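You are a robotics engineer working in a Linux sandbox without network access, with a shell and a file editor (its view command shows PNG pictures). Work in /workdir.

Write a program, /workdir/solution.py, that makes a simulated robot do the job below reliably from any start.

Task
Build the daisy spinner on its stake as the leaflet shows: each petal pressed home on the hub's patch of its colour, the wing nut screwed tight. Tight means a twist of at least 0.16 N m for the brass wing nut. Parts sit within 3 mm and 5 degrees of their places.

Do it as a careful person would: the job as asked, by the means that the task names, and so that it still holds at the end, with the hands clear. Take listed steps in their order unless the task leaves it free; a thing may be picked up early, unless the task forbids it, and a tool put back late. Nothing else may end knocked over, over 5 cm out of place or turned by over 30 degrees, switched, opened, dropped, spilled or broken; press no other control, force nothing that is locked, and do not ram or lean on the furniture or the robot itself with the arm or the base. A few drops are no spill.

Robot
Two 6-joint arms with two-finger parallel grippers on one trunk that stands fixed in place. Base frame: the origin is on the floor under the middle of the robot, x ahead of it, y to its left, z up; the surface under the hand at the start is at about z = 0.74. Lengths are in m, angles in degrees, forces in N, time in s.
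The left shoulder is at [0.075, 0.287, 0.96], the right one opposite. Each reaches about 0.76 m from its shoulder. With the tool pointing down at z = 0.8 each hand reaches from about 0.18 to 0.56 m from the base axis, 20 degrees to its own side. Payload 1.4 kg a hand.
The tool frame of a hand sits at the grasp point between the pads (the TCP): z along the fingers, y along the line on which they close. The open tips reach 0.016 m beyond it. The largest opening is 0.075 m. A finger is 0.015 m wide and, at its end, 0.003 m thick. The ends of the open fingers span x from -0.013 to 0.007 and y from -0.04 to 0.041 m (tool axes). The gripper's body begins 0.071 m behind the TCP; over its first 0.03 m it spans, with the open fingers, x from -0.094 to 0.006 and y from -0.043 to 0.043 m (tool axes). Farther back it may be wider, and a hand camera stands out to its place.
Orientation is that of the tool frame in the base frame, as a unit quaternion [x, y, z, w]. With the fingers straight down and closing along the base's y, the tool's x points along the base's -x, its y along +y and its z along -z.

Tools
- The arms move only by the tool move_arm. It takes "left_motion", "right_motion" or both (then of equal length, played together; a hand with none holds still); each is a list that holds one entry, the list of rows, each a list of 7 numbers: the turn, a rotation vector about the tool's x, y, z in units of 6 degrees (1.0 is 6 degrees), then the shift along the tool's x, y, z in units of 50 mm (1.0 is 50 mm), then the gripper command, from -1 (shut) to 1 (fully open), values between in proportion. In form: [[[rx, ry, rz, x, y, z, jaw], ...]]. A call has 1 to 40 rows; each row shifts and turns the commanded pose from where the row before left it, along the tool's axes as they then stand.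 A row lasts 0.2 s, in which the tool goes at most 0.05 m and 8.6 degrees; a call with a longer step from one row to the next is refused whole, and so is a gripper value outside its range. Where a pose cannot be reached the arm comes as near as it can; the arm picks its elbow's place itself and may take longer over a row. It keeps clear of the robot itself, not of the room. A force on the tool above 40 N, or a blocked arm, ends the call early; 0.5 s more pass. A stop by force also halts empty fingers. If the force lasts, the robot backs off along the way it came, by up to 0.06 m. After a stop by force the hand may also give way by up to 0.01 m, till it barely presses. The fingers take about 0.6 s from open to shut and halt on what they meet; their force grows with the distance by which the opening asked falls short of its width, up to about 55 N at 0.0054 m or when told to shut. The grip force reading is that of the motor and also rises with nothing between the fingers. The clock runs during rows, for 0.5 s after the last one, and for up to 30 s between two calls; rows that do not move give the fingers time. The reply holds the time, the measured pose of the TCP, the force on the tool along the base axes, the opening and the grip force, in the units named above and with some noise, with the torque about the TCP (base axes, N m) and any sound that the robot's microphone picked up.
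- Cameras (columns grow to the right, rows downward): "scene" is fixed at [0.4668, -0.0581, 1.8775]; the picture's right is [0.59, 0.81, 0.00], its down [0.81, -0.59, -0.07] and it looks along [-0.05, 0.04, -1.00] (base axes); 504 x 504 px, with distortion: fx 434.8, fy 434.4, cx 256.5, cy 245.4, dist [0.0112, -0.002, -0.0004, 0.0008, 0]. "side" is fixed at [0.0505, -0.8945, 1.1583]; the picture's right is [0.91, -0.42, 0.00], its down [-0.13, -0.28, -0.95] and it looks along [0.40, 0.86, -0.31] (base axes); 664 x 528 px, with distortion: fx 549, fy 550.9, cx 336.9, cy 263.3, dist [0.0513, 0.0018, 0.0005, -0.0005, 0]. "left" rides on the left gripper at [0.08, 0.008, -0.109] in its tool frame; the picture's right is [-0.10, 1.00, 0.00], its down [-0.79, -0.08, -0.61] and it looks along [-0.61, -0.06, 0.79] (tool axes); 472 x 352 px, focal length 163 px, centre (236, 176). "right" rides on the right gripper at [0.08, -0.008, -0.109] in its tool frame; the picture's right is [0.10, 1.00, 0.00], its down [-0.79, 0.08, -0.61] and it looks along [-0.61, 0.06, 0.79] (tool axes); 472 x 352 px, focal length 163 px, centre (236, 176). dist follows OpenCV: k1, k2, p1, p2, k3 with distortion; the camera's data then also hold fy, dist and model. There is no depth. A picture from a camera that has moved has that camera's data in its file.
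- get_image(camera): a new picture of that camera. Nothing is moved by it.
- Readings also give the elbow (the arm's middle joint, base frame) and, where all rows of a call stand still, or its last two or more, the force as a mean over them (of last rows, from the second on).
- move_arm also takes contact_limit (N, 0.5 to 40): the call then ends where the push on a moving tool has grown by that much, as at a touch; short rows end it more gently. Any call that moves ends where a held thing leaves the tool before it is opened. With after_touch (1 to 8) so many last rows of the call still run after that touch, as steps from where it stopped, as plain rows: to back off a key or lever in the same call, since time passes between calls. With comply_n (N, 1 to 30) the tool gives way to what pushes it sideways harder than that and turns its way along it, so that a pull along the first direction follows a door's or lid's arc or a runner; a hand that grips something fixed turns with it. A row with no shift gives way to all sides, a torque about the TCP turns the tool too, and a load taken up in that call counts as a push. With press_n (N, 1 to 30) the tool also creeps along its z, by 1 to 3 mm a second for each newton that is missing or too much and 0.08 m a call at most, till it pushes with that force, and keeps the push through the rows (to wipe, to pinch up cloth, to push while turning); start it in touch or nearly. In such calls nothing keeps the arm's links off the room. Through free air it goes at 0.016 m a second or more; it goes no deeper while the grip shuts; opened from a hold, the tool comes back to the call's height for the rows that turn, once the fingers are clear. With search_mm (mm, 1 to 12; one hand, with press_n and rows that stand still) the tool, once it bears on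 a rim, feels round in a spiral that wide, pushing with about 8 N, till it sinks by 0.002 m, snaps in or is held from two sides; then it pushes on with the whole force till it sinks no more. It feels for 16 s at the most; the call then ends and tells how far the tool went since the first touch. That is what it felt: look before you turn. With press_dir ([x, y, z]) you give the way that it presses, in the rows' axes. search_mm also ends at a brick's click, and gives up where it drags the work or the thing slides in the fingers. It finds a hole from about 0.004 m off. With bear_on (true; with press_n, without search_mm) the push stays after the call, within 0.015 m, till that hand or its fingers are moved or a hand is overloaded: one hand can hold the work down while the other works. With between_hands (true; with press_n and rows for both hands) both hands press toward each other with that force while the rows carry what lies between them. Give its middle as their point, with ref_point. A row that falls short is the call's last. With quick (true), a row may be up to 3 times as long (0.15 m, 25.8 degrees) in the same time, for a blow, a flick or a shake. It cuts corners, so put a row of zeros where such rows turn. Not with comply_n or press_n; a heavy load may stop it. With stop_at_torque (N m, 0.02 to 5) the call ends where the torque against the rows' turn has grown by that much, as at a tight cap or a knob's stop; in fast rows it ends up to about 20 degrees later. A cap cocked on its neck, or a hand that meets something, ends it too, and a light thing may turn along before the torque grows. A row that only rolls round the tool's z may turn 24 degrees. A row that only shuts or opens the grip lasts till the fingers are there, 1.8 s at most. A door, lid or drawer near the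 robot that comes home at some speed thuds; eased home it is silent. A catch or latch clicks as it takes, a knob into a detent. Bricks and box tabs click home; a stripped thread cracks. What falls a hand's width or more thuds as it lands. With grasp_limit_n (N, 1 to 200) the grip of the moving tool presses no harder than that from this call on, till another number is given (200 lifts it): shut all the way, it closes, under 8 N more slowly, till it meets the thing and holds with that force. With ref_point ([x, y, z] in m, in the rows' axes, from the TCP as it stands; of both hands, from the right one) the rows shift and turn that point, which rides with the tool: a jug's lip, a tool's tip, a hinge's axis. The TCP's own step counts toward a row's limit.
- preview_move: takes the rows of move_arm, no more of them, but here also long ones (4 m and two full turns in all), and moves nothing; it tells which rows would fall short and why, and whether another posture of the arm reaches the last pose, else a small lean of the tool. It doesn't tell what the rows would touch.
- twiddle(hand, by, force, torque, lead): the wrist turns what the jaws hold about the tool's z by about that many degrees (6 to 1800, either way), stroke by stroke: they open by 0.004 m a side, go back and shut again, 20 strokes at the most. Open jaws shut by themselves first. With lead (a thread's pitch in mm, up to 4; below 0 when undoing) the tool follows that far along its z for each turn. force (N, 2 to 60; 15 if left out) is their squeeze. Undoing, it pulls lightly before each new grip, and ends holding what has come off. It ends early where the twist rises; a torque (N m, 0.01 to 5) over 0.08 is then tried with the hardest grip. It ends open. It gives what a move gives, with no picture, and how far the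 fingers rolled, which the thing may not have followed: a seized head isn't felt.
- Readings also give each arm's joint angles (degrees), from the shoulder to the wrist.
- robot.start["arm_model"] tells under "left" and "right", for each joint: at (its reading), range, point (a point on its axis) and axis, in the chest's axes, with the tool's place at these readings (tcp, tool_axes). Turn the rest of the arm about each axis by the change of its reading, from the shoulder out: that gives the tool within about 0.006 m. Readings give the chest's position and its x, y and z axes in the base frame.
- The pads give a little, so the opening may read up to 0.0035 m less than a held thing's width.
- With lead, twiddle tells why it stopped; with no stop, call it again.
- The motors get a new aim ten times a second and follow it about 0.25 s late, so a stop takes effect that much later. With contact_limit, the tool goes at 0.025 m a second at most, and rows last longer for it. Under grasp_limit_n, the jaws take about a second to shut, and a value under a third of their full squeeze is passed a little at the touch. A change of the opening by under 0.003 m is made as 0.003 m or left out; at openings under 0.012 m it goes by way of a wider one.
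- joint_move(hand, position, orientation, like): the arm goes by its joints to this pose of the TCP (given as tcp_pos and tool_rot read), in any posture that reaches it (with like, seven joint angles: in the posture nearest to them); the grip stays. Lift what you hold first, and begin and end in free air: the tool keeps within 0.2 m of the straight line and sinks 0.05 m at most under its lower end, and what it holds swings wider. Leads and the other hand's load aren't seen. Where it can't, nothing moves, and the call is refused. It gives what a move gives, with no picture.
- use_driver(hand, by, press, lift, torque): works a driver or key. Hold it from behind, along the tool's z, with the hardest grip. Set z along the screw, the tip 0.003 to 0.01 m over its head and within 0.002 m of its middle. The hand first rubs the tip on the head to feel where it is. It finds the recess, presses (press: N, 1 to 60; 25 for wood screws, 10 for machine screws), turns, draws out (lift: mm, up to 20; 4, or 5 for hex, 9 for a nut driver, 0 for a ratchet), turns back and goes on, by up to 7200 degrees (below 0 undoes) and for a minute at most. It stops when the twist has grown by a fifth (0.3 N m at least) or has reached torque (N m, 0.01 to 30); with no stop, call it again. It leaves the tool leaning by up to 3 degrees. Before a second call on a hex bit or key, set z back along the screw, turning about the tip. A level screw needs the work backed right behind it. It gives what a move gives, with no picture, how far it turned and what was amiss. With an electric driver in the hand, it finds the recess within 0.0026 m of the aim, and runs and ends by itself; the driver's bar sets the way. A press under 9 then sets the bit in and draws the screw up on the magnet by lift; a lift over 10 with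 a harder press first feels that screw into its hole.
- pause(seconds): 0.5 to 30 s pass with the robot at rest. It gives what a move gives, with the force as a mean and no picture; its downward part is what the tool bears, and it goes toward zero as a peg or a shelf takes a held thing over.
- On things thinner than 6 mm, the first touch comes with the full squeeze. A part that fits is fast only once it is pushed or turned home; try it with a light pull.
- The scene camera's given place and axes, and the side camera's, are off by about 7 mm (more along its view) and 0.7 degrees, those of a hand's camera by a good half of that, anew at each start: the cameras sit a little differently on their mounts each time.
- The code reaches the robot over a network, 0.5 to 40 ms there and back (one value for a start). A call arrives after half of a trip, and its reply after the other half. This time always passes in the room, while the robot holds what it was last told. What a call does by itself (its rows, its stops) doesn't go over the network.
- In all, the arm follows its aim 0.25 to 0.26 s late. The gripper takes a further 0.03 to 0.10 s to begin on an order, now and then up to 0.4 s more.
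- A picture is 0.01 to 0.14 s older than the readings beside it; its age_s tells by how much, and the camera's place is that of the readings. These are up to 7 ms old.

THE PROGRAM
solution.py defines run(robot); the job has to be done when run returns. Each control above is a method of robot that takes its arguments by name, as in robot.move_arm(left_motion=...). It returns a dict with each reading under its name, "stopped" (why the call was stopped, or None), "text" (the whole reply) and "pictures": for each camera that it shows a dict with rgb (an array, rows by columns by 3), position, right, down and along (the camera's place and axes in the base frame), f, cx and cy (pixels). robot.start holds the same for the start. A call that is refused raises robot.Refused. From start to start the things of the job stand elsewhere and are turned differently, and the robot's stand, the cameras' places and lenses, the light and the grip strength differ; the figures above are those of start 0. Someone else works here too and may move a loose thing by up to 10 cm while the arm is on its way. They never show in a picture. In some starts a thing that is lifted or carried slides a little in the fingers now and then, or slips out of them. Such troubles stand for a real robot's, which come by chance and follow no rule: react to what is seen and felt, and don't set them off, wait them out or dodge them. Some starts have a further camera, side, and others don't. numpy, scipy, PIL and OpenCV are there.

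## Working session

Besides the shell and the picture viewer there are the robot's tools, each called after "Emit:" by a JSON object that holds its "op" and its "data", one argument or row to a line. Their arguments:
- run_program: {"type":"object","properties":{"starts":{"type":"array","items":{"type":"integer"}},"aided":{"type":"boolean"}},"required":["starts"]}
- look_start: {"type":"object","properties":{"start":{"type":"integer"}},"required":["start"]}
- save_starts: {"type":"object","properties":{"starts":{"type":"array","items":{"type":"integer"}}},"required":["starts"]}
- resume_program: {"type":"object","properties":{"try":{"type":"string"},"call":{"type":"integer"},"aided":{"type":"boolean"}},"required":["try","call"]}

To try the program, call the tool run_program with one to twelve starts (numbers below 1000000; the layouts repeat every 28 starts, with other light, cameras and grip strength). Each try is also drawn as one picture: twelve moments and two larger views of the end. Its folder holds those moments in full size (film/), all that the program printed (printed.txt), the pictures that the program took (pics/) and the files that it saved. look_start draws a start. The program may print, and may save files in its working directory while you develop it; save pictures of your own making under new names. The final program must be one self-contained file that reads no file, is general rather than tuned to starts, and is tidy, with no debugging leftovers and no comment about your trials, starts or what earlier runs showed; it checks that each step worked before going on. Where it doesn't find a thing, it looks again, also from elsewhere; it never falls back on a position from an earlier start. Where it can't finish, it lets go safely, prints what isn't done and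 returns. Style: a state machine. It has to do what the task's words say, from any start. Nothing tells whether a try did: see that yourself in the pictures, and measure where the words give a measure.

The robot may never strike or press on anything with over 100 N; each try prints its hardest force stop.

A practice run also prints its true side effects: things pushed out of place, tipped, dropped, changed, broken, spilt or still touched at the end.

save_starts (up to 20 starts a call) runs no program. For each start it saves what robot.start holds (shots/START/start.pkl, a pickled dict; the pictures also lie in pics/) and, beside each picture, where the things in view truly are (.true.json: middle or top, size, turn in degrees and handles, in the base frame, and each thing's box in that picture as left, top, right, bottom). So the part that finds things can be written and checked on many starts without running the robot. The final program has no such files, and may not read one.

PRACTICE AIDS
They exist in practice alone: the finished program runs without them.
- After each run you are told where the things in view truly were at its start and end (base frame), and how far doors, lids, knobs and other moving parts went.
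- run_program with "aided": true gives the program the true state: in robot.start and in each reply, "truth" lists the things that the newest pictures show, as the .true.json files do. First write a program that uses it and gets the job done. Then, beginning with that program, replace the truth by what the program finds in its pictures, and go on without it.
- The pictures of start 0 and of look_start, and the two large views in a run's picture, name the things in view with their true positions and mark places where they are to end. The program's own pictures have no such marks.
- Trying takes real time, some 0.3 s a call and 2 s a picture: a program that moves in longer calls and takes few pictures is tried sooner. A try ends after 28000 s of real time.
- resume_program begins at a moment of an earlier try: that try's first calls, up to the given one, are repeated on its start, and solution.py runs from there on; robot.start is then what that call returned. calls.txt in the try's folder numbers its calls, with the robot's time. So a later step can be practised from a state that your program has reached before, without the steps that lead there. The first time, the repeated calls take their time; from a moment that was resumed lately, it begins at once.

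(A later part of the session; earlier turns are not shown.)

```bash
cd /workdir && cat src/k_hands.py src/l_build.py
```

```text
# ------------------------------------------------------ handling the parts

# How far a held part may be from where it is expected: turns about the tool's axes (degrees), then shifts (mm).
HOLDS = {'petal': (2, 4, 2, 2, 0.7, 2), 'hub': (2, 3, 3, 1.5, 0.7, 2), 'centre': (2, 3, 3, 1.5, 0.7, 1.5),
         'nut': (2, 4, 4, 1.5, 0.7, 1.2)}
# Places around an aim that are tried in turn, in mm along and across the hand.
TRIES = np.array([(0, 0), (1, 0), (-1, 0), (0, 1), (0, -1), (1.4, 1.4), (-1.4, -1.4), (1.4, -1.4), (-1.4, 1.4),
                  (2.6, 0), (-2.6, 0), (0, 2.6), (0, -2.6)])


def nudged(tool, before, after):
    """A tool's pose that is moved along with a part, but not tilted."""
    change, tips = after @ inv(before), apply(tool, TIP * Z)
    return shift(*apply(change, tips)) @ turn(Z, rotvec(change[:3, :3])[2]) @ shift(*-tips) @ tool


def beside(tool, along, across):
    """A tool's pose shifted level, by some mm along and across the hand."""
    side = unit(tool[:3, 1] * (1, 1, 0))
    return shift(*(along * np.cross(Z, side) + across * side) * MM) @ tool


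class Hands(Body):
    """What the working hand does with loose parts."""

    def __init__(self, robot, scene):
        super().__init__(robot, scene)
        self.grip, self.square = None, False

    def sight(self, name, T, pictures):
        """Where a part lies that the hand is coming down on."""
        shape, fronts, planned = SHAPES[name], self.scene.fronts(name, T), self.scene.places[name]
        reaches = (4, *FINE)
        if len(pictures) == 1:
            T, reaches = (search(shape, [T], pictures[0], 0.015, fronts) or [(0, T)])[0][1], COARSE[2:] + FINE
        known = leeway(3, 5, 8, 3, shift(*shape.middle) @ pose(planned[:3, :3].T))
        T = fit(shape, T, pictures, known, reaches, fronts, shift(z=0.001) @ planned)[0]
        if self.scene.likeness(name, T, pictures)[0] < SEEN or gap(T, planned)[0] > 0.02:
            raise Setback(f'the {name} is not where it was')
        return T

    def approach(self, name, tool, opening):
        """Brings the hand just over a planned pose on a part. Returns where the part is seen, and the pictures."""
        arm, planned = self.arm, self.scene.places[name]
        arm.opening = opening
        self.go(shift(z=HOVER) @ tool)
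        pictures = [arm.look()]
        T = self.sight(name, planned, pictures)
        arm.move(shift(z=0.02) @ nudged(tool, planned, T), 0.06)
        pictures.append(arm.look())
        return self.sight(name, T, pictures), pictures

    def take(self, name, grip, stance):
        arm, planned, tool = self.arm, self.scene.places[name], stance @ grip.pose
        T, pictures = self.approach(name, tool, grip.opening)
        low = grip.on_table or (name == 'nut' and planned[2, 2] < 0.7)
        deeper = 0.004 * low + 0.4 * grip.opening * abs(tool[2, 1])
        goal = shift(z=-deeper) @ nudged(tool, planned, T)
        arm.move(goal, 0.025, free=False)
        if np.linalg.norm(apply(arm.pose, TIP * Z) - apply(goal, TIP * Z)) > 0.005 + deeper:
            raise Setback(f'the fingers did not get down beside the {name}')
        lay = inv(arm.pose) @ self.sight(name, T, pictures + [arm.look()])
        off = (apply(lay @ grip.pose, TIP * Z) - TIP * Z) * (1, 0, 1)
        arm.grip(0, grip.force)
        if not 0.6 * grip.width < arm.width < grip.opening - 0.003:
            arm.grip(grip.opening)
            raise Setback(f'the fingers missed the {name}')
        self.part, self.grip, self.held = name, grip, shift(*off) @ inv(grip.pose)
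        del self.scene.places[name]
        self.rise()
        guesses = [] if self.fits() else [between(self.held, lay, part) for part in (0.5, 1)]
        if guesses and name in PATCHES:
            guesses += [self.held @ about(BAR, rot(X * roll * DEG)) for roll in (-38, 38, -90, 90)]
        self.check_hold(arm.look(), guesses)

    def holding(self):
        return self.part is not None and self.arm.width > 1 * MM

    def fits(self):
        """Whether the fingers stand as far apart as they should in this grip."""
        return abs(self.arm.width - self.grip.width) < (1.2 if self.part in PATCHES else 3) * MM

    def carried(self):
        """The held part as something that hides other things."""
        return [(SHAPES[self.part], self.arm.pose @ self.held)]

    def check_hold(self, picture, guesses=()):
        """Measures how the part sits in the fingers, and notes whether that is well enough to build it in."""
        if not self.holding():
            raise Setback(f'the {self.part} has slipped out of the fingers')
        shape, tool = SHAPES[self.part], self.arm.pose
        spread = np.array(HOLDS[kind_of(self.part)]) * np.repeat([DEG, MM], 3)

        def option(held, sliding, reaches):
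            twisting = 1 if self.fits() else sliding
            known = firmness_in(inv(held) @ shift(z=TIP), spread * (twisting, sliding, twisting, sliding, 1, sliding))
            T = fit(shape, tool @ held, [picture], known, reaches)[0]
            return likeness(shape, T, picture)[0] - 0.01 * sliding, inv(tool) @ T

        options = [option(self.held, 1, (4, *FINE))]
        if options[0][0] < WELL_SEEN or guesses:
            slid = [about(TIP * Z, rot(Y * pitch * DEG)) @ self.held for pitch in (0, -15, 15, -35, 35)]
            options += [option(held, 4, COARSE + FINE) for held in (*guesses, *slid)]
        score, held = max(options, key=lambda option: option[0])
        if score > 0.3:
            self.held = held
        self.square = score > 0.3 and self.fits()
        return score

    def check_square(self, picture):
        self.check_hold(picture)
        if not self.square:
            raise Setback(f'the {self.part} does not sit right in the fingers')

    def let_go(self, place):
        """Opens the fingers just enough, and takes them up and away from the part."""
        self.scene.places[self.part], self.part = place, None
        self.arm.grip(max(self.grip.release, self.arm.width + 0.006))
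        self.rise()

    def set_down(self, drop, rest):
        """Sets the held part down, unless it has slid or something has come to lie at that place."""
        arm, held = self.arm, self.held
        self.go(shift(z=HOVER) @ drop @ inv(held))
        picture = arm.look()
        self.check_hold(picture)
        if gap(held, self.held)[1] > 8 * DEG:
            return False
        tool = drop @ inv(self.held)
        fingers = apply(tool, hand_clouds(round(self.grip.release / MM))[0])
        points = np.vstack([apply(rest, cloud_of(self.part)), fingers[fingers[:, 2] < TABLE + 0.025]])
        points = np.unique(np.round(points[:, :2] / 0.004), axis=0) * 0.004
        if not self.scene.bare(np.column_stack([points, np.full(len(points), TABLE + 0.002)]), picture, self.carried()):
            return False
        arm.move(shift(z=0.012) @ tool, 0.06)
        arm.move(shift(z=-0.003) @ tool, 0.02, free=False)
        self.let_go(rest)
        return True

    def push(self, name, tool, by):
        """Sets the shut fingertips down behind a part and pushes it over the table."""
        arm, planned = self.arm, self.scene.places[name]
        T = self.approach(name, tool, 0.0)[0]
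        tool = shift(*apply(T, SHAPES[name].middle) - apply(planned, SHAPES[name].middle)) @ tool
        arm.move(shift(z=-0.001) @ tool, 0.025, free=False)
        if arm.pose[2, 3] > tool[2, 3] + 0.005:
            raise Setback(f'the fingertips did not get down behind the {name}')
        self.scene.places[name] = at_rest(name, by @ planned)
        arm.move(shift(*by[:3, 3] + 0.005 * unit(by[:3, 3])) @ tool, 0.03, free=False)
        arm.move(by @ tool, 0.03, free=False)
        self.rise()
# ---------------------------------------------------- building the spinner

PUSH_RADIUS = 0.035
# The twist read at the wrist, friction included, at which the nut is surely tight.
TIGHT_TWIST = 0.45


class Builder(Hands):
    """What the working hand does at the spinner."""

    def __init__(self, robot, scene, spinner):
        super().__init__(robot, scene)
        self.spinner = spinner
        self.nut_level, self.nut_pitch = LEVELS['nut'], None

    def held_at(self):
        return self.arm.pose @ self.held

    # hub, centre and nut

    def sight_axle(self, R):
        """Measures the axle and the held part from both sides, with the hand as it will be over the axle."""
        pictures = []
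        over = pose(R, self.spinner.axle(AXLE_END + 0.022)) @ inv(self.held)
        for side in (-1, 1):
            for across in (SHAPES[self.part].radius / MM + 28, SHAPES[self.part].radius / MM + 8):
                if self.arm.reaches(beside(over, 0, side * across), 3):
                    self.go(beside(over, 0, side * across))
                    pictures.append(self.arm.look())
                    self.check_square(pictures[-1])
                    pictures[-1].blockers.append((SHAPES[self.part], inv(self.arm.mount) @ self.held))
                    break
        if not pictures:
            raise Setback('the axle cannot be looked at')
        self.spinner.track(pictures)
        self.go(over)

    def hop(self, R, top, bottom, offset):
        """Aims the held part at the axle from one height and lowers it toward another. Returns the height reached."""
        start = beside(pose(R, self.spinner.axle(top)) @ inv(self.held), *offset)
        if self.held_at()[2, 3] < self.spinner.axle(top)[2] - 0.002:
            self.arm.move(shift(z=self.spinner.axle(top)[2] - self.held_at()[2, 3]) @ self.arm.pose, 0.03, free=False)
        self.arm.settle(start)
        self.arm.move(shift(z=bottom - top) @ start, 0.02, free=False)
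        return self.held_at()[2, 3] - self.spinner.axle(0)[2]

    def thread_on(self, R):
        """Slips the hub or the centre down the axle."""
        self.sight_axle(R)
        entry = next((offset for offset in 1.8 * TRIES[:9]
                      if self.hop(R, AXLE_END + 0.005, SHOULDER + 0.001, offset) < AXLE_END - 0.0055), None)
        if entry is None or all(self.hop(R, SHOULDER + 0.004, SHOULDER - 0.012, entry + offset) > SHOULDER - 0.005
                                for offset in TRIES[:9]):
            raise Setback(f'the {self.part} did not go down the axle')
        seat = pose(R, self.spinner.axle(LEVELS[self.part]))
        self.arm.move(beside(shift(z=-0.002) @ seat @ inv(self.held), *entry / 2), 0.03, free=False)
        if self.held_at()[2, 3] > seat[2, 3] + 0.006:
            raise Setback(f'the {self.part} jammed on the axle')
        return seat

    def start_nut(self, R):
        """Sets the nut on the thread, where it sinks lower than when it stands on the axle's end."""
        self.sight_axle(R)
        top, bottom = AXLE_END + 0.005, LEVELS['nut'] - 0.004
        on_the_end = self.hop(R, top, bottom, (0, 5.5))
        for offset in TRIES:
            if self.hop(R, top, bottom, offset) < on_the_end - 0.003:
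                return pose(R, self.spinner.axle(LEVELS['nut']))
        raise Setback('the nut did not find the thread')

    # petals

    def pushing_strokes(self, arm, by):
        """The fingertips' poses along an arc that turns the hub, from the gap between two patches that lies best."""
        hub, sense, options = self.scene.places['hub'], np.sign(by), []
        out, relief = outward(arm, hub[:3, 3]), Relief(self.scene.without(*self.spinner.built))
        for colour, angle in PATCHES.items():
            pushed = heading(hub[:3, 0]) + angle * DEG
            aslant = pushed + by - out
            reach = (0.0069 if colour in self.spinner.built else 0.0025) + 0.0035 * abs(math.cos(aslant)) + 0.004 * abs(math.sin(aslant))
            first, last = pushed - sense * 30 * DEG, pushed + by - sense * reach / PUSH_RADIUS
            angles = np.linspace(first, last, 3 + int(abs(last - first) / (6 * DEG)))
            farthest = max(abs(wrap(angle - out - math.pi)) for angle in angles)
            for lean in (22, 32, 42):
                poses = np.array([tool_pose(out, lean * DEG, apply(pose(rot(Z * angle), hub[:3, 3]), (PUSH_RADIUS, 0, 0.015 + lean / 22e3)))
                                  for angle in (*angles, last - sense * 7 * DEG)])
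                options.append((effort(arm, relief, poses, (0,)).max() + 2 * farthest + lean / 40, poses))
        return min(options, key=lambda option: option[0])

    def look_at_spinner(self):
        """Looks at the spinner from over the side that faces the arm."""
        point = self.spinner.axle(LEVELS['centre'])
        for lean in (22, 32, 42, 12):
            T = pose(leaning(self.arm, point, lean, 0), point + 0.07 * Z - 0.03 * rot(Z * outward(self.arm, point))[:, 0])
            if self.arm.reaches(T, 4):
                self.go(T)
                return self.spinner.track([self.arm.look()])
        raise Setback(f'the {self.arm.side} arm cannot look at the spinner')

    def turn_hub(self, by):
        arm = self.arm
        cost, poses = self.pushing_strokes(arm, by)
        if not np.isfinite(cost):
            raise Setback(f'the {arm.side} arm cannot turn the hub')
        self.go(shift(z=0.035) @ poses[0])
        arm.settle(shift(z=0.014) @ poses[0], 1.5 * MM)
        arm.move(poses[0], 0.03, free=False)
        if arm.pose[2, 3] > poses[0][2, 3] + 0.004:
            raise Setback('the fingertips did not get down between the patches')
        arm.follow([arm.solve(T) for T in poses[1:-1]], free=False)
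        arm.move(poses[-1], 0.03, free=False)
        self.rise()
        self.spinner.put_hub(self.scene.places['hub'] @ turn(Z, by))
        self.spinner.track([arm.look()])

    def seat_petal(self):
        """Brings the held petal's holes down over the pegs of its patch."""
        arm, colour = self.arm, self.part

        def seat(height):
            return self.scene.places['hub'] @ mounting(colour) @ shift(z=height)

        def sight(anew=False):
            picture = arm.look()
            self.check_square(picture)
            self.spinner.track([picture], self.carried(), anew)

        self.go(shift(z=HOVER) @ seat(0) @ inv(self.held))
        sight(anew=True)
        arm.move(seat(0.022) @ inv(self.held), 0.05)
        sight()
        for offset in TRIES[:9]:
            arm.move(seat(0.012) @ inv(self.held), 0.03)
            sight()
            over = beside(seat(0.011) @ inv(self.held), *offset)
            arm.settle(over)
            snaps = arm.snaps
            arm.move(shift(z=-0.012) @ over, 0.012, free=False)
            if arm.snaps > snaps or (inv(seat(0)) @ self.held_at())[2, 3] < 0.0045:
                return seat(0)
        raise Setback(f'the {colour} petal did not go over its pegs')

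    def press_petal(self, seat, snaps):
        """Presses the petal till it snaps home."""
        for force in (7, 14, 21, 28, 35):
            if self.arm.snaps > snaps:
                break
            self.arm.push([seat @ turn(Y, 2.5 * DEG) @ shift(z=-0.001) @ inv(self.held)] * 3, -force * Z)
        self.arm.push([seat @ inv(self.held)] * 2, -1.5 * Z)

    # the nut on its thread

    def at_nut(self, yaw, pitch):
        """The tool's pose with the pads' middle on the nut's wings."""
        ahead = 0.015 * math.tan(pitch - 25 * DEG) * rot(Z * yaw)[:, 0]
        return tool_pose(yaw, pitch, self.spinner.axle(self.nut_level + 0.004) + ahead)

    def yaw_ranges(self, arm):
        """For each pitch of the hand, the widest range of yaws through which it can turn the nut."""
        yaws = outward(arm, self.spinner.axle(0)) + np.radians(np.arange(-120, 121, 4))
        relief, ranges = Relief(self.scene.without('nut', 'stake', 'centre')), {}
        for pitch in np.radians([14, 20, 26, 32, 38, 44]):
            poses = np.array([self.at_nut(yaw, pitch) for yaw in yaws])
            runs = ndimage.label(arm.reaches(poses, 2.5) & (relief.lack(poses, (0.06,), (FAIR,))[:, 0] < 0))[0]
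            if runs.any():
                widest = yaws[runs == np.bincount(runs[runs > 0]).argmax()]
                ranges[pitch] = widest.min(), widest.max()
        return ranges

    def wings(self):
        return heading(self.scene.places['nut'][:3, 0])

    def see_nut(self, anew=False):
        """Measures the centre and the turn of the nut on top of it."""
        picture, shape = self.arm.look(), SHAPES['nut']
        self.spinner.track([picture], [(shape, self.scene.places['nut'])], anew)
        options = []
        for yaw in (0, 30, -30, 60, -60, 90):
            T = pose(rot(Z * (self.wings() + yaw * DEG)), self.spinner.axle(self.nut_level))
            T = fit(shape, T, [picture], leeway(1, 12, 1.5, 1.5), (5, 4, *FINE))[0]
            options.append((likeness(shape, T, picture)[0], T))
            if options[-1][0] > WELL_SEEN:
                break
        score, T = max(options, key=lambda option: option[0])
        if score < 0.3:
            raise Setback('the nut was not seen on the axle')
        self.scene.places['nut'] = pose(rot(Z * heading(T[:3, 0])), self.spinner.axle(self.nut_level))
        return score

    def around_nut(self, yaw, pitch):
        """Brings the open fingers around the nut."""
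        arm = self.arm
        if self.nut_pitch == pitch:
            now = yaw + wrap(heading(-arm.pose[:3, 0]) - outward(arm, arm.pose[:3, 3])) - wrap(yaw - outward(arm, arm.pose[:3, 3]))
            arm.follow([arm.solve(self.at_nut(step, pitch)) for step in np.linspace(now, yaw, 2 + int(abs(yaw - now) / (8 * DEG)))[1:]])
        else:
            self.leave_nut()
            arm.opening = 0.06
            self.go(shift(z=0.035) @ self.at_nut(yaw, pitch))
            self.see_nut(anew=True)
            arm.move(self.at_nut(yaw, pitch), 0.04)
            self.nut_pitch = pitch
        self.see_nut()

    def leave_nut(self):
        if self.nut_pitch is not None:
            self.nut_pitch = None
            self.arm.grip(0.06)
            self.rise(0.04)

    def twist_nut(self, yaws, pitch, **options):
        """Turns the gripping hand through some yaws, bearing lightly toward the stake's place in its cradle."""
        home = np.clip((self.scene.places['cradle'][:3, 3] - self.spinner.axle(0)) * (1, 1, 0), -0.001, 0.001)
        way = [self.arm.solve(shift(*home - 0.0015 * Z) @ self.at_nut(yaw, pitch)) for yaw in yaws]
        self.arm.follow(way, free=False, **options)

    def release_nut(self, start):
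        """Opens the fingers and notes how far the hand has turned since it gripped. Returns that angle."""
        turned = (start - heading(-self.arm.pose[:3, 0]) + 0.5) % (2 * math.pi) - 0.5
        self.scene.places['nut'] = self.scene.places['nut'] @ turn(Z, -turned)
        self.nut_level = max(NUT_HOME, self.nut_level - THREAD_PITCH * turned / (2 * math.pi))
        self.arm.grip(0.06)
        return turned

    def run_nut(self, pitch, low, high):
        """One clockwise stroke, with the nut held by its body or by its wings' tips. Returns whether it met resistance."""
        def start():
            by_body = high - max(0, (high - self.wings() + 12 * DEG) % math.pi - 24 * DEG)
            by_tips = high - (high - self.wings() + 88 * DEG) % math.pi
            return max(by_body, by_tips - 10 * DEG) if by_body > by_tips - 10 * DEG else by_tips

        self.around_nut(start(), pitch)
        yaw = start()
        if abs(wrap(heading(-self.arm.pose[:3, 0]) - yaw)) > 15 * DEG:
            self.around_nut(yaw, pitch)
        self.arm.settle(self.at_nut(yaw, pitch), 1.5 * MM)
        self.arm.grip(0, 25)
        resisted = False
        try:
            self.twist_nut(np.linspace(yaw, low, 2 + int((yaw - low) / (6 * DEG)))[1:], pitch, stop_at_torque=0.12)
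        except Setback:
            resisted = True
        self.release_nut(yaw)
        return resisted

    def tightening_grips(self):
        """Costs, arms, pitches and yaws for grips that lie aslant on the wings, ahead of them in the sense of the thread."""
        options = []
        for arm in self.arms:
            for pitch, (low, high) in self.yaw_ranges(arm).items():
                for yaw in np.arange(low + 6 * DEG, high + 1e-6, 2 * DEG):
                    ahead = (self.wings() - yaw) % math.pi
                    cost = abs(ahead / DEG - 58) + 0.3 * max(0, 30 - (yaw - low) / DEG) + 0.1 * pitch / DEG + 6 * (arm is not self.arm)
                    if 30 * DEG < ahead < 88 * DEG:
                        options.append((cost, arm, pitch, yaw, low))
        return options

    def tighten_nut(self, pitch, yaw, low):
        """Squeezes the wings and turns on in small steps. Returns the greatest twist that the nut bore."""
        arm, wings = self.arm, self.wings()
        self.around_nut(yaw, pitch)
        yaw = max(low, yaw + np.clip(wrap(2 * (self.wings() - wings)) / 2, -15 * DEG, 4 * DEG))
        arm.settle(self.at_nut(yaw, pitch), 1.5 * MM)
        at_ease = arm.moment[2]
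        arm.grip(0, 30 if (self.wings() - yaw) % math.pi < 66 * DEG else 50)
        twists = [arm.moment[2] - at_ease]
        for step in np.arange(yaw - 3 * DEG, max(low - 2 * DEG, yaw - 37 * DEG), -3 * DEG):
            if twists[-1] > TIGHT_TWIST:
                break
            self.twist_nut([step] * 2, pitch)
            twists.append(arm.moment[2] - at_ease)
        self.release_nut(yaw)
        return max(twists)
```

```bash
cd /workdir && cat src/m_job.py dev/r.py dev/pic.py dev/sh.py dev/lg.sh dev/ed.py
```

```text
# ------------------------------------------------------- the state machine

SWEEP = ((0.27, 0.1), (0.3, 0.33), (0.5, 0.35), (0.62, 0.12))
MOST_STEPS, MOST_SETBACKS, MOST_STROKES = 500, 12, 45


class Job:
    """Each state is a method that does one step, checks it and returns the next state."""

    def __init__(self, robot):
        self.robot, self.scene = robot, Scene()
        self.spinner = Spinner(self.scene)
        self.hands = Builder(robot, self.scene, self.spinner)
        self.part, self.aside, self.plan = None, False, None
        self.failed, self.waiting, self.moved_aside = [], [], []
        self.setbacks, self.strokes, self.tight, self.just_searched = 0, 0, False, False

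    def run(self):
        state = self.wake
        for _ in range(MOST_STEPS):
            state = self.step(state)
            if state is None:
                break
        self.step(self.withdraw)
        self.report()

    def step(self, state):
        try:
            return state()
        except (Setback, self.robot.Refused) as trouble:
            print(f'{state.__name__}: {trouble}')
            self.setbacks += 1
            return self.recover if self.setbacks <= MOST_SETBACKS else None

    # getting ready

    def wake(self):
        for arm in self.hands.arms:
            arm.find_mount()
            self.hands.stow(arm)
        return self.find_stake

    def find_stake(self):
        picture = self.hands.overview()
        if self.scene.find_stand([picture]) < SEEN:
            raise Setback('the stake was not found')
        self.scene.survey(LOOSE, [picture])
        self.scene.find_table(picture)
        return self.calibrate

    def calibrate(self):
        for arm in self.hands.arms:
            if arm.table_colour is None:
                self.hands.use(arm)
                self.hands.calibrate()
        return self.choose if all(name in self.scene.places for name in LOOSE) else self.search

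    def search(self):
        """Looks for missing things from above, and then with each hand's camera."""
        self.hands.use(None)
        self.scene.places.pop('something', None)
        self.scene.survey(self.spinner.loose, [self.hands.overview()])
        self.just_searched = True
        for arm in self.hands.arms:
            for x, y in SWEEP:
                missing = [name for name in self.spinner.loose if name not in self.scene.places]
                if missing:
                    self.hands.use(arm)
                    point = np.array([x, y * SIDES[arm.side], TABLE])
                    self.scene.survey(missing, self.hands.views(ring(0.05, 0, 6) + point, (0.26, 0.32), 2))
        if self.spinner.due not in self.scene.places:
            raise Setback(f'the {self.spinner.due} was not found')
        return self.choose

    # deciding

    def choose(self):
        due = self.spinner.due
        if due is None:
            return None if self.tight else self.run_nut
        if due not in self.scene.places:
            return self.search
        if due in PATCHES and abs(self.spinner.turn_needed(due)) > 8 * DEG:
            return self.turn_hub
        self.part, self.aside, self.waiting = due, False, []
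        if due == 'hub':
            for name in sorted((name for name in ORDER[1:] if name in self.scene.places), key=self.distance):
                if self.moved_aside.count(name) < 3 and self.under_rotor(name):
                    self.part, self.aside = name, True
                    break
        return self.study

    def middle(self, name):
        return apply(self.scene.places[name], SHAPES[name].middle)

    def distance(self, name):
        """How far a part is from the nearer arm."""
        return min(arm.distance(self.middle(name)) for arm in self.hands.arms)

    def under_rotor(self, name):
        """Whether a part could no longer be picked up once the parts before it are built in."""
        T, places = self.scene.places[name], self.scene.without(*ORDER)
        if np.linalg.norm(self.middle(name) - self.spinner.axle(0)) > 0.28:
            return False
        rotor = {'hub': self.spinner.hub_for(name)} if name == ORDER[1] else {'rotor': places['stake']}
        if Relief(rotor).depths(T[None], cloud_of(name), ((4, -10),))[0, 0] > 0:
            return True
        return not Route(name, self.hands.arms, {**places, **rotor}).can_take(T)

    def route(self, *without):
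        fence = self.scene.off_table.copy()
        for name in self.waiting:
            if name in self.scene.places:
                fence |= np.linalg.norm(CELL_PLACES - self.middle(name)[:2], axis=2) < 0.1
        return Route(self.part, self.hands.arms, self.scene.without(self.part, *without), fence,
                     self.spinner.goals(self.part), self.spinner.outlook(self.part))

    def study(self):
        """Looks closely at the chosen part and at what lies around it."""
        name, hands, T = self.part, self.hands, self.scene.places[self.part]
        middle = self.middle(name)
        hands.use(min(hands.arms, key=lambda arm: arm.distance(middle) - 0.07 * (arm is hands.arm)))
        pictures = hands.views(apply(T, cloud_of(name)[::len(cloud_of(name)) // 12]), (0.19, 0.23, 0.28), 2, [name])
        self.scene.update(name, pictures, thorough=True)
        if name not in self.scene.places:
            return self.search
        if np.linalg.norm(self.middle(name) - middle) > 0.04:
            return self.choose
        near = {other: self.scene.places[other] for other in self.scene.near(name, middle, 0.14) if other in self.spinner.loose}
        self.scene.survey(near, pictures)
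        if not self.just_searched and any(other not in self.scene.places for other in near):
            return self.search
        self.scene.places.update({**near, **self.scene.places})
        self.just_searched = False
        return self.decide

    def best_step(self, *without):
        """The cost, the state and the plan of the best way to take the part or to push it, were some things not there."""
        T, route = self.scene.places[self.part], self.route(*without)
        cost, *plan = route.best_take(T, self.aside, self.failed)
        if cost > 3 * REGRIP:
            pushing, arm, tool, by = route.best_push(T, self.failed)
            if np.isfinite(pushing):
                pushing += REGRIP + min(route.best_take(at_rest(self.part, by @ T), self.aside)[0], 15 * REGRIP)
                if pushing < cost:
                    return pushing, self.push, (arm, tool, by)
        return cost, self.take, plan

    def decide(self):
        """Plans to take or push the part, or first to clear away another that hinders this."""
        name = self.part
        near = [other for other in self.scene.near(name, self.middle(name), 0.14) if other in ORDER and other in self.spinner.loose
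                and other not in self.waiting and self.moved_aside.count(other) < 5]
        near.sort(key=lambda other: np.linalg.norm(self.middle(other) - self.middle(name)))
        hindrance = next((other for other in near if covers(other, name, self.scene.places)), None)
        if hindrance is None:
            cost, state, self.plan = self.best_step()
            if cost > 4.5 * REGRIP and near and self.best_step(*near)[0] < cost - 2.5 * REGRIP:
                hindrance = next((other for other in near[:3] if self.best_step(other)[0] < cost - 2.5 * REGRIP), near[0])
            elif np.isfinite(cost):
                return state
            else:
                raise Setback(f'there is no way to get hold of the {name}')
        self.waiting.append(name)
        self.part, self.aside = hindrance, True
        return self.study

    # moving parts

    def push(self):
        arm, tool, by = self.plan
        self.failed.append((arm, tool))
        self.hands.use(arm)
        self.hands.push(self.part, tool, by)
        return self.study

    def take(self):
        arm, grip, stance = self.plan
        self.failed.append((arm, stance @ grip.pose))
        self.hands.use(arm)
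        self.hands.take(self.part, grip, stance)
        self.failed.pop()
        return self.carry

    def carry(self):
        """Goes on to build the held part in, or sets it down where it can be taken better."""
        hands, route = self.hands, self.route()
        grip = replace(hands.grip, pose=inv(hands.held), width=max(hands.grip.width, hands.arm.width))
        try:
            drop, rest = route.best_put(hands.arm, grip, self.aside or not hands.square, self.failed)
        except Setback:
            grip, hands.held = hands.grip, inv(hands.grip.pose)
            drop, rest = route.best_put(hands.arm, grip, True, self.failed)
        self.failed.append((hands.arm, drop @ grip.pose))
        if rest is None:
            self.plan = drop[:3, :3]
            return self.build_petal if self.part in PATCHES else self.build_on_axle
        done = hands.set_down(drop, rest)
        self.failed.pop()
        if not done:
            return self.carry
        self.moved_aside.append(self.part)
        return self.search if 'something' in self.scene.places else self.choose

    # building

    def built(self, seat):
        self.spinner.built.append(self.part)
        self.setbacks, self.failed = 0, []
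        print(f'the {self.part} is on')
        self.hands.let_go(seat)

    def build_on_axle(self):
        hands = self.hands
        self.built(hands.start_nut(self.plan) if self.part == 'nut' else hands.thread_on(self.plan))
        if self.part != 'nut':
            self.spinner.track([hands.arm.look()])
        return self.choose

    def turn_hub(self):
        hands, by = self.hands, self.spinner.turn_needed(self.spinner.due)
        hands.use(min(hands.arms, key=lambda arm: hands.pushing_strokes(arm, np.clip(by, -1.7, 1.7))[0] + 2 * (arm is not hands.arm)))
        hands.arm.opening = 0.0
        hands.look_at_spinner()
        by = self.spinner.turn_needed(self.spinner.due)
        if abs(by) > 8 * DEG:
            hands.turn_hub(np.clip(by, -1.7, 1.7))
        return self.choose

    def build_petal(self):
        hands, snaps = self.hands, self.hands.arm.snaps
        try:
            hands.press_petal(hands.seat_petal(), snaps)
        finally:
            if hands.arm.snaps > snaps:
                self.built(self.scene.places['hub'] @ mounting(self.part))
        if hands.part is not None:
            raise Setback(f'the {self.part} petal did not snap home')
        self.spinner.track([hands.arm.look()])
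        return self.choose

    def run_nut(self):
        hands = self.hands
        if hands.nut_pitch is None:
            _, arm, *self.plan = max(((min(high - low, 195 * DEG) - 0.5 * pitch, arm, pitch, low, high) for arm in hands.arms
                                      for pitch, (low, high) in hands.yaw_ranges(arm).items()), key=lambda option: option[0])
            hands.use(arm)
        self.strokes += 1
        if self.strokes > MOST_STROKES:
            print('the nut does not come home')
            return None
        return self.tighten if hands.run_nut(*self.plan) else self.run_nut

    def tighten(self):
        hands = self.hands
        hands.see_nut()
        options = hands.tightening_grips()
        if options:
            _, arm, pitch, yaw, low = min(options, key=lambda option: option[0])
            if arm is not hands.arm:
                hands.leave_nut()
                hands.use(arm)
            self.tight = hands.tighten_nut(pitch, yaw, low) > TIGHT_TWIST
        hands.leave_nut()
        return self.choose

    # troubles, and the end

    def recover(self):
        """Gets the hand free and goes on from what is known."""
        hands = self.hands
        if 'stake' not in self.scene.places:
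            return self.find_stake
        if hands.arm is not None:
            hands.leave_nut()
            if hands.part is not None and not hands.holding():
                hands.part = None
            if hands.part is None and hands.arm.opening == 0 and hands.arm.width > 0.004:
                hands.arm.grip(hands.arm.width + 0.008)
            hands.get_clear()
        if hands.part is not None:
            self.aside = True
            return self.carry
        return self.calibrate

    def withdraw(self):
        """Sets down what is still held, and takes the hands away."""
        hands = self.hands
        hands.leave_nut()
        if hands.holding():
            self.aside = True
            self.carry()
        hands.use(None)

    def report(self):
        missing = [name for name in ORDER if name not in self.spinner.built]
        if missing:
            print('not done: not built in are', ', '.join(missing))
        elif not self.tight:
            print('not done: the wing nut is not tight')
        else:
            print('the daisy spinner is built')


def run(robot):
    Job(robot).run()
"""dev run harness: log.txt with details, checkpoints ck/<call>.pkl at each state; RESUME=(run,call) goes on from one"""
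exec(open('/workdir/dev/d.py').read())
import io, resource, traceback
LOG=open('log.txt','w',buffering=1) if START is not None else sys.stdout
def log(*a): print(*a,file=LOG)
def fmt(v):
    if isinstance(v,np.ndarray) and v.shape==(4,4): return str(ypr(v).round(1))
    if isinstance(v,(float,np.floating)): return '%.4g'%v
    if isinstance(v,(tuple,list)): return '('+','.join(fmt(x) for x in v[:4])+')'
    if isinstance(v,(str,bool,int,type(None),np.bool_)): return str(v)
    if isinstance(v,Arm): return v.side
    if isinstance(v,Grip): return 'G(p%.0f %s o%.0f)'%(math.asin(np.clip(v.pose[0,2],-1,1))/DEG,(apply(v.pose,TIP*Z)*1000).round(),v.opening*1000)
    return '.'
R={}
def trace(cls,name,extra=None):
    if START is None: return
    f=getattr(cls,name)
    def g(self,*a,**k):
        pre=extra(self,a,None) if extra else None
        r=f(self,*a,**k); log('   [%d] %s %s -> %s %s'%(R['r'].n,name,' '.join(fmt(x) for x in a if fmt(x).strip('(.,)')),fmt(r),extra(self,a,pre) if extra else '')); return r
    setattr(cls,name,g)
def _held(s,a,pre): return s.held if pre is None else 'chg %s plan %s w%.1f'%(tw(inv(pre)@s.held).round(1),tw(s.grip.pose@s.held).round(1),s.arm.width*1000)
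trace(Hands,'check_hold',_held)
trace(Spinner,'track',lambda s,a,pre:'' if pre is None else fmt(s.places['hub' if s.built else 'stake']))
trace(Scene,'update',lambda s,a,pre:'' if pre is None else fmt(s.places.get(a[0])))
trace(Scene,'bare'); trace(Hands,'sight'); trace(Builder,'hop'); trace(Builder,'release_nut'); trace(Builder,'tighten_nut'); trace(Builder,'see_nut',lambda s,a,pre:'' if pre is None else fmt(s.scene.places['nut']))
trace(Route,'best_take'); trace(Route,'best_push'); trace(Route,'best_put'); trace(Arm,'find_mount')
trace(Arm,'grip',lambda s,a,pre:'' if pre is None else 'w%.1f'%(s.width*1000))
def _mv(s,a,pre): return '' if pre is None else 'miss %s F%s'%(((apply(s.pose,TIP*Z)-apply(a[0],TIP*Z))*1000).round(1),s.force.round())
_move=Arm.move
def move(s,T,pace=0.1,free=True):
    _move(s,T,pace,free)
    if not free: log('   [%d] down %s'%(R['r'].n,_mv(s,[T],1)))
Arm.move=move
_settle=Arm.settle
def settle(s,T,*a):
    n=R['r'].n; _settle(s,T,*a); log('   [%d] settle x%d %s'%(R['r'].n,R['r'].n-n,_mv(s,[T],1)))
Arm.settle=settle
_look=Arm.look
def look(s):
    p=_look(s); os.makedirs('ck',exist_ok=True); open('ck/pics.txt','a').write('%d %.5f %s\n'%(R['r'].n,s.width,' '.join('%.6f'%v for v in p.pose.ravel()))); return p
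Arm.look=look
exec(open('/workdir/dev/pic.py').read())
class Spy2(Spy):
    def __getattr__(s,name):
        def f(**k):
            r=getattr(s.r,name)(**k); s.n+=1; s.last=r; s.t=r.get('time_s',s.__dict__.get('t',0))
            s.truth.update({t['name']:t for t in r.get('truth',[])})
            if r.get('stopped') or 'heard' in r['text']: log('   ! [%d]'%s.n,r.get('stopped'),r.get('heard'),[l for l in r['text'].split('\n') if 'heard' in l])
            return r
        return f
class Pk(pickle.Pickler):
    def persistent_id(s,o):
        if isinstance(o,Spy): return 'robot'
        if isinstance(o,type) and globals().get(o.__name__) is o and o.__module__ not in ('builtins','numpy'): return o.__name__
class Un(pickle.Unpickler):
    def persistent_load(s,i): return R.get('r') if i=='robot' else globals()[i]
def load_ck(run,call): return Un(open(f'/workdir/runs/{run}/ck/{call}.pkl','rb')).load()
_step=Job.step; SEQ=[]; STOP=None
def step(job,state):
    r=R['r']; os.makedirs('ck',exist_ok=True); job.hands.arms and [setattr(a,'reply',{k:v for k,v in a.reply.items() if k!='pictures'}) for a in job.hands.arms]
    if not os.path.exists(f'ck/{r.n}.pkl'): Pk(open(f'ck/{r.n}.pkl','wb')).dump((job,state.__name__))
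    log('== %d t%.0f cpu%.0f %s %s%s %s'%(r.n,r.__dict__.get('t',0),time.process_time(),state.__name__,job.part,' aside'*job.aside,job.hands.arm and job.hands.arm.side))
    if STOP and STOP(job,state): return None
    return _step(job,state)
Job.step=step
_print=print
def print(*a,**k):
    if 'file' not in k: _print('[%d]'%R['r'].n if 'r' in R else '',*a,file=LOG)
    if 'file' in k or not str(a[0]).endswith(' is on'): _print(*(['[%d]'%R['r'].n] if 'r' in R and 'file' not in k else []),*a,**k)
def summary(robot):
    if not robot.truth or STOP: return
    robot.get_image(camera='scene'); t=robot.truth; h=t['spinner hub']; out=[]
    for c in ORDER[1:7]:
        p=t[c+' petal']; d=rot(-Z*(h['yaw']+PATCHES[c])*DEG)@(np.array(p['centre'])-h['centre'])*1000
        out.append('%s %.0f/%.0f/%.0f/%d'%(c[0],d[0]-78,d[1],d[2]-7,(p['yaw']-h['yaw']+180)%360-180))
    s=' '.join(out)+' nutz %.0f'%((t['brass wing nut']['centre'][2]-0.83)*1000); log('SUM',s); _print(s)
if START is None: print=_print
_built=Job.built
def built(job,seat):
    _built(job,seat)
    if job.part in PATCHES and START is not None:
        p=job.hands.arm.look(); H=job.scene.places['hub']; B=[(SHAPES[n],H@mounting(n)) for n in job.spinner.built if n!='hub']
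        H=fit(SHAPES['hub'],H,[p],leeway(1.5,3,3,2.5),(4,*FINE),B)[0]; T=fit(SHAPES[job.part],H@mounting(job.part),[p],leeway(3,4,0.6,0.6),(4,*FINE))[0]
        log('   SEAT',job.part,tw(inv(H@mounting(job.part))@T).round(1))
Job.built=built
RESUME=None
def run(robot):
    R['r']=robot=Spy2(robot)
    try:
        if RESUME is None: Job(robot).run()
        else:
            robot.n=RESUME[1]; job,name=load_ck(*RESUME); job.wake=getattr(job,name); job.run()
    except Exception:
        traceback.print_exc(); traceback.print_exc(file=LOG)
    try: summary(robot)
    except Exception as e: _print('no summary',repr(e))
    _print('cpu %.0f mem %d'%(time.process_time(),resource.getrusage(resource.RUSAGE_SELF).ru_maxrss/1024))
"""pictures of a run by call number"""
def pic_files(run):
    calls=[l.split() for l in open(f'/workdir/runs/{run}/calls.txt') if l[0].isdigit()]
    ns=[int(c[0]) for c in calls if c[3]=='get_image']
    fs=sorted((f for f in glob.glob(f'/workdir/runs/{run}/pics/*.png') if not f.split('/')[-1].startswith('000')),key=lambda f:int(f.split('/')[-1].split('_')[0]))
    return dict(zip(ns,fs))
def show(run,calls,cols=3,sc=1,box=None):
    F=pic_files(run); ims=[]
    for n in calls:
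        im=np.array(Image.open(F[n]).convert('RGB')); im=im[box[1]:box[3],box[0]:box[2]] if box else im
        im=cv2.resize(im,None,fx=sc,fy=sc,interpolation=cv2.INTER_CUBIC); cv2.putText(im,str(n),(4,16),0,0.5,(255,255,0),1); ims.append(im)
    tile(ims,min(cols,len(ims)))
def last_ck(run,call):
    n=max(k for k in (int(f[:-4]) for f in os.listdir(f'/workdir/runs/{run}/ck') if f.endswith('pkl')) if k<=call); return load_ck(run,n)[0]
def replay(run,call,job=None,width=None):
    """the Picture of a call, posed as the program would have it (without the turret's play)"""
    f=pic_files(run)[call]; d=from_file(f)
    if 'scene' in f: return Picture(d,camera_pose(d))
    job=job or last_ck(run,call); arm=[a for a in job.hands.arms if a.side in f.split('/')[-1]][0]
    meta=f'/workdir/runs/{run}/ck/pics.txt'; M={int(l.split()[0]):np.array(l.split()[1:],float) for l in open(meta)} if os.path.exists(meta) else {}
    if call in M: width,P=M[call][0],M[call][1:].reshape(4,4)
    else: P=arm.true_pose(inverse(arm.side,camera_pose(d)@inv(MOUNTS[arm.side])),0)@arm.mount
    p=Picture(d,P,[(hand_shape_seen(arm.width if width is None else width),inv(arm.mount))],arm.table_colour); p.tool=P@inv(arm.mount); return p
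exec(open('/workdir/dev/h.py').read()); exec(open('/workdir/dev/pic.py').read())
a=sys.argv; show(a[1],eval('['+a[2]+']'),int(a[3]) if len(a)>3 else 3,float(a[4]) if len(a)>4 else 1,eval(a[5]) if len(a)>5 else None)
#!/bin/bash
# lg.sh run from to [grep -v pattern]: log lines between two call numbers
awk -v a=$2 -v b=$3 '{ if (match($0,/^== [0-9]+/)) n=substr($0,4,RLENGTH-3)+0; else if (match($0,/\[[0-9]+\]/)) n=substr($0,RSTART+1,RLENGTH-2)+0; if (n>=a && n<=b) print }' /workdir/runs/$1/log.txt | grep -v "${4:-^\$}" | sed 's/  */ /g; s/\[ /[/g' | cut -c1-${W:-170}
def sub(f,a,b,n=1):
    f='/workdir/'+(f if '/' in f else [g for g in __import__('glob').glob('src/*.py') if g[4]==f][0])
    s=open(f).read(); assert s.count(a)>=1,(f,'missing',a[:60]); assert n!=1 or s.count(a)==1,(f,'several',a[:60]); open(f,'w').write(s.replace(a,b))
def cut(f,a,b,new=''):
    """replace from the start of a up to the start of b"""
    f='/workdir/'+(f if '/' in f else [g for g in __import__('glob').glob('src/*.py') if g[4]==f][0])
    s=open(f).read(); assert s.count(a)==1,(f,s.count(a),a[:60]); i=s.index(a); j=len(s) if b is None else s.index(b,i+1); open(f,'w').write(s[:i]+new+s[j:])
```

```bash
cd /workdir && dev/lg.sh 042_start15 395 450 && python3 dev/sh.py 042_start15 "$(grep get_image runs/042_start15/calls.txt | awk '$1>=400 && $1<=440 {printf "%s,", $1}')" 3 1
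```

```text
 [398] settle x4 miss [-0.3 -0.1 0.4] F[0. -1. 0.]
 [399] down miss [1.5 -0.6 2.6] F[-2. 0. 2.]
 ! [400] None snap ['heard: snap']
[401] the red is on
 [402] grip 0.0218 -> None w21.4
 SEAT red [0.8 -0.1 -1.4 -0.3 0.2 0.4]
 [405] track -> 0.6575 [179.3 1.4 -2. 575. -7. 778.3]
== 405 t518 cpu40 choose red right
== 405 t518 cpu40 turn_hub red right
 [408] track -> 0.7119 [179.7 1.6 -2.3 575. -5.8 776.7]
 [411] settle x1 miss [1.1 -0.3 0.5] F[1. 1. -0.]
 [412] down miss [-0.2 0.4 2.3] F[1. -0. -0.]
 [414] down miss [2.1 -1.5 0.6] F[2. 1. -0.]
 [416] track -> 0.7562 [-119.9 2.4 -1.9 575. -5.4 777.4]
== 416 t531 cpu40 choose red right
== 416 t531 cpu40 study purple right
 [424] update purple -> 0.8586 [-146.3 0. -13. 407.5 130.8 741.6]
 [424] update second rack -> 0.8175 [66.1 0. 0. 587.7 204.3 740. ]
== 424 t545 cpu41 decide purple left
 [424] best_take [-146.3 0. -13. 407.5 130.8 741.6] False -> (2.713,right,G(p-36 [0. 0. 6.] o28),[-146.3 0. -7. 407.9 130.3 741.4]) 
== 424 t545 cpu41 take purple left
 [429] sight purple [-146.3 0. -13. 407.5 130.8 741.6] -> [-146.6 1.3 -14.6 412. 130.8 745.4] 
 [431] sight purple [-146.6 1.3 -14.6 412. 130.8 745.4] -> [-146.4 0.1 -11.9 410.1 130.1 746.4] 
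 [432] down miss [0.1 -0.5 0.9] F[-0. 0. -0.]
 [433] sight purple [-146.4 0.1 -11.9 410.1 130.1 746.4] -> [-146.4 0.6 -12.3 409.9 130.4 746.4] 
 [434] grip 0 200 -> None w13.3
 [436] check_hold -> 0.8481 chg [0.8 -1.7 -0.5 -0.5 0.3 -0.8] plan [0.8 -1.7 -0.5 -0.7 0.3 -0.4] w13.3
== 436 t563 cpu41 carry purple right
 [436] best_put right G(p-38 [1. -0. 7.] o28) False -> ([-179.9 -0.4 -3. 546. -6.1 789.4],None) 
== 436 t563 cpu41 build_petal purple right
 [439] check_hold -> 0.7894 chg [-0.1 -0.1 0.1 0. -0. -0. ] plan [0.7 -1.7 -0.4 -0.6 0.3 -0.4] w13.3
[439] build_petal: the hub was not seen where it should be
== 439 t565 cpu42 recover purple right
== 440 t566 cpu42 carry purple aside right
 [440] best_put right G(p-38 [1. -0. 7.] o28) True ((right,[177.6 37.2 175.1 535.1 -7.3 808.6])) -> ([150. 0. 0. 489.4 -369.5 744.5],[150. 0. -13. 489.4 -369.5 741.6]) 
 [443] check_hold -> 0.8065 chg [-0. 0.1 0.1 -0. -0.1 0.1] plan [0.7 -1.7 -0.3 -0.7 0.2 -0.3] w13.3
 [443] bare ((.,[150.3 -0.2 0.1 490.6 -370.4 794.8])) -> True 
 [445] down miss [-1.7 0.2 0.5] F[-0. 0. 2.]
 [446] grip 0.0218 -> None w21.4
== 447 t578 cpu43 choose purple aside right
== 447 t578 cpu43 study purple right
```

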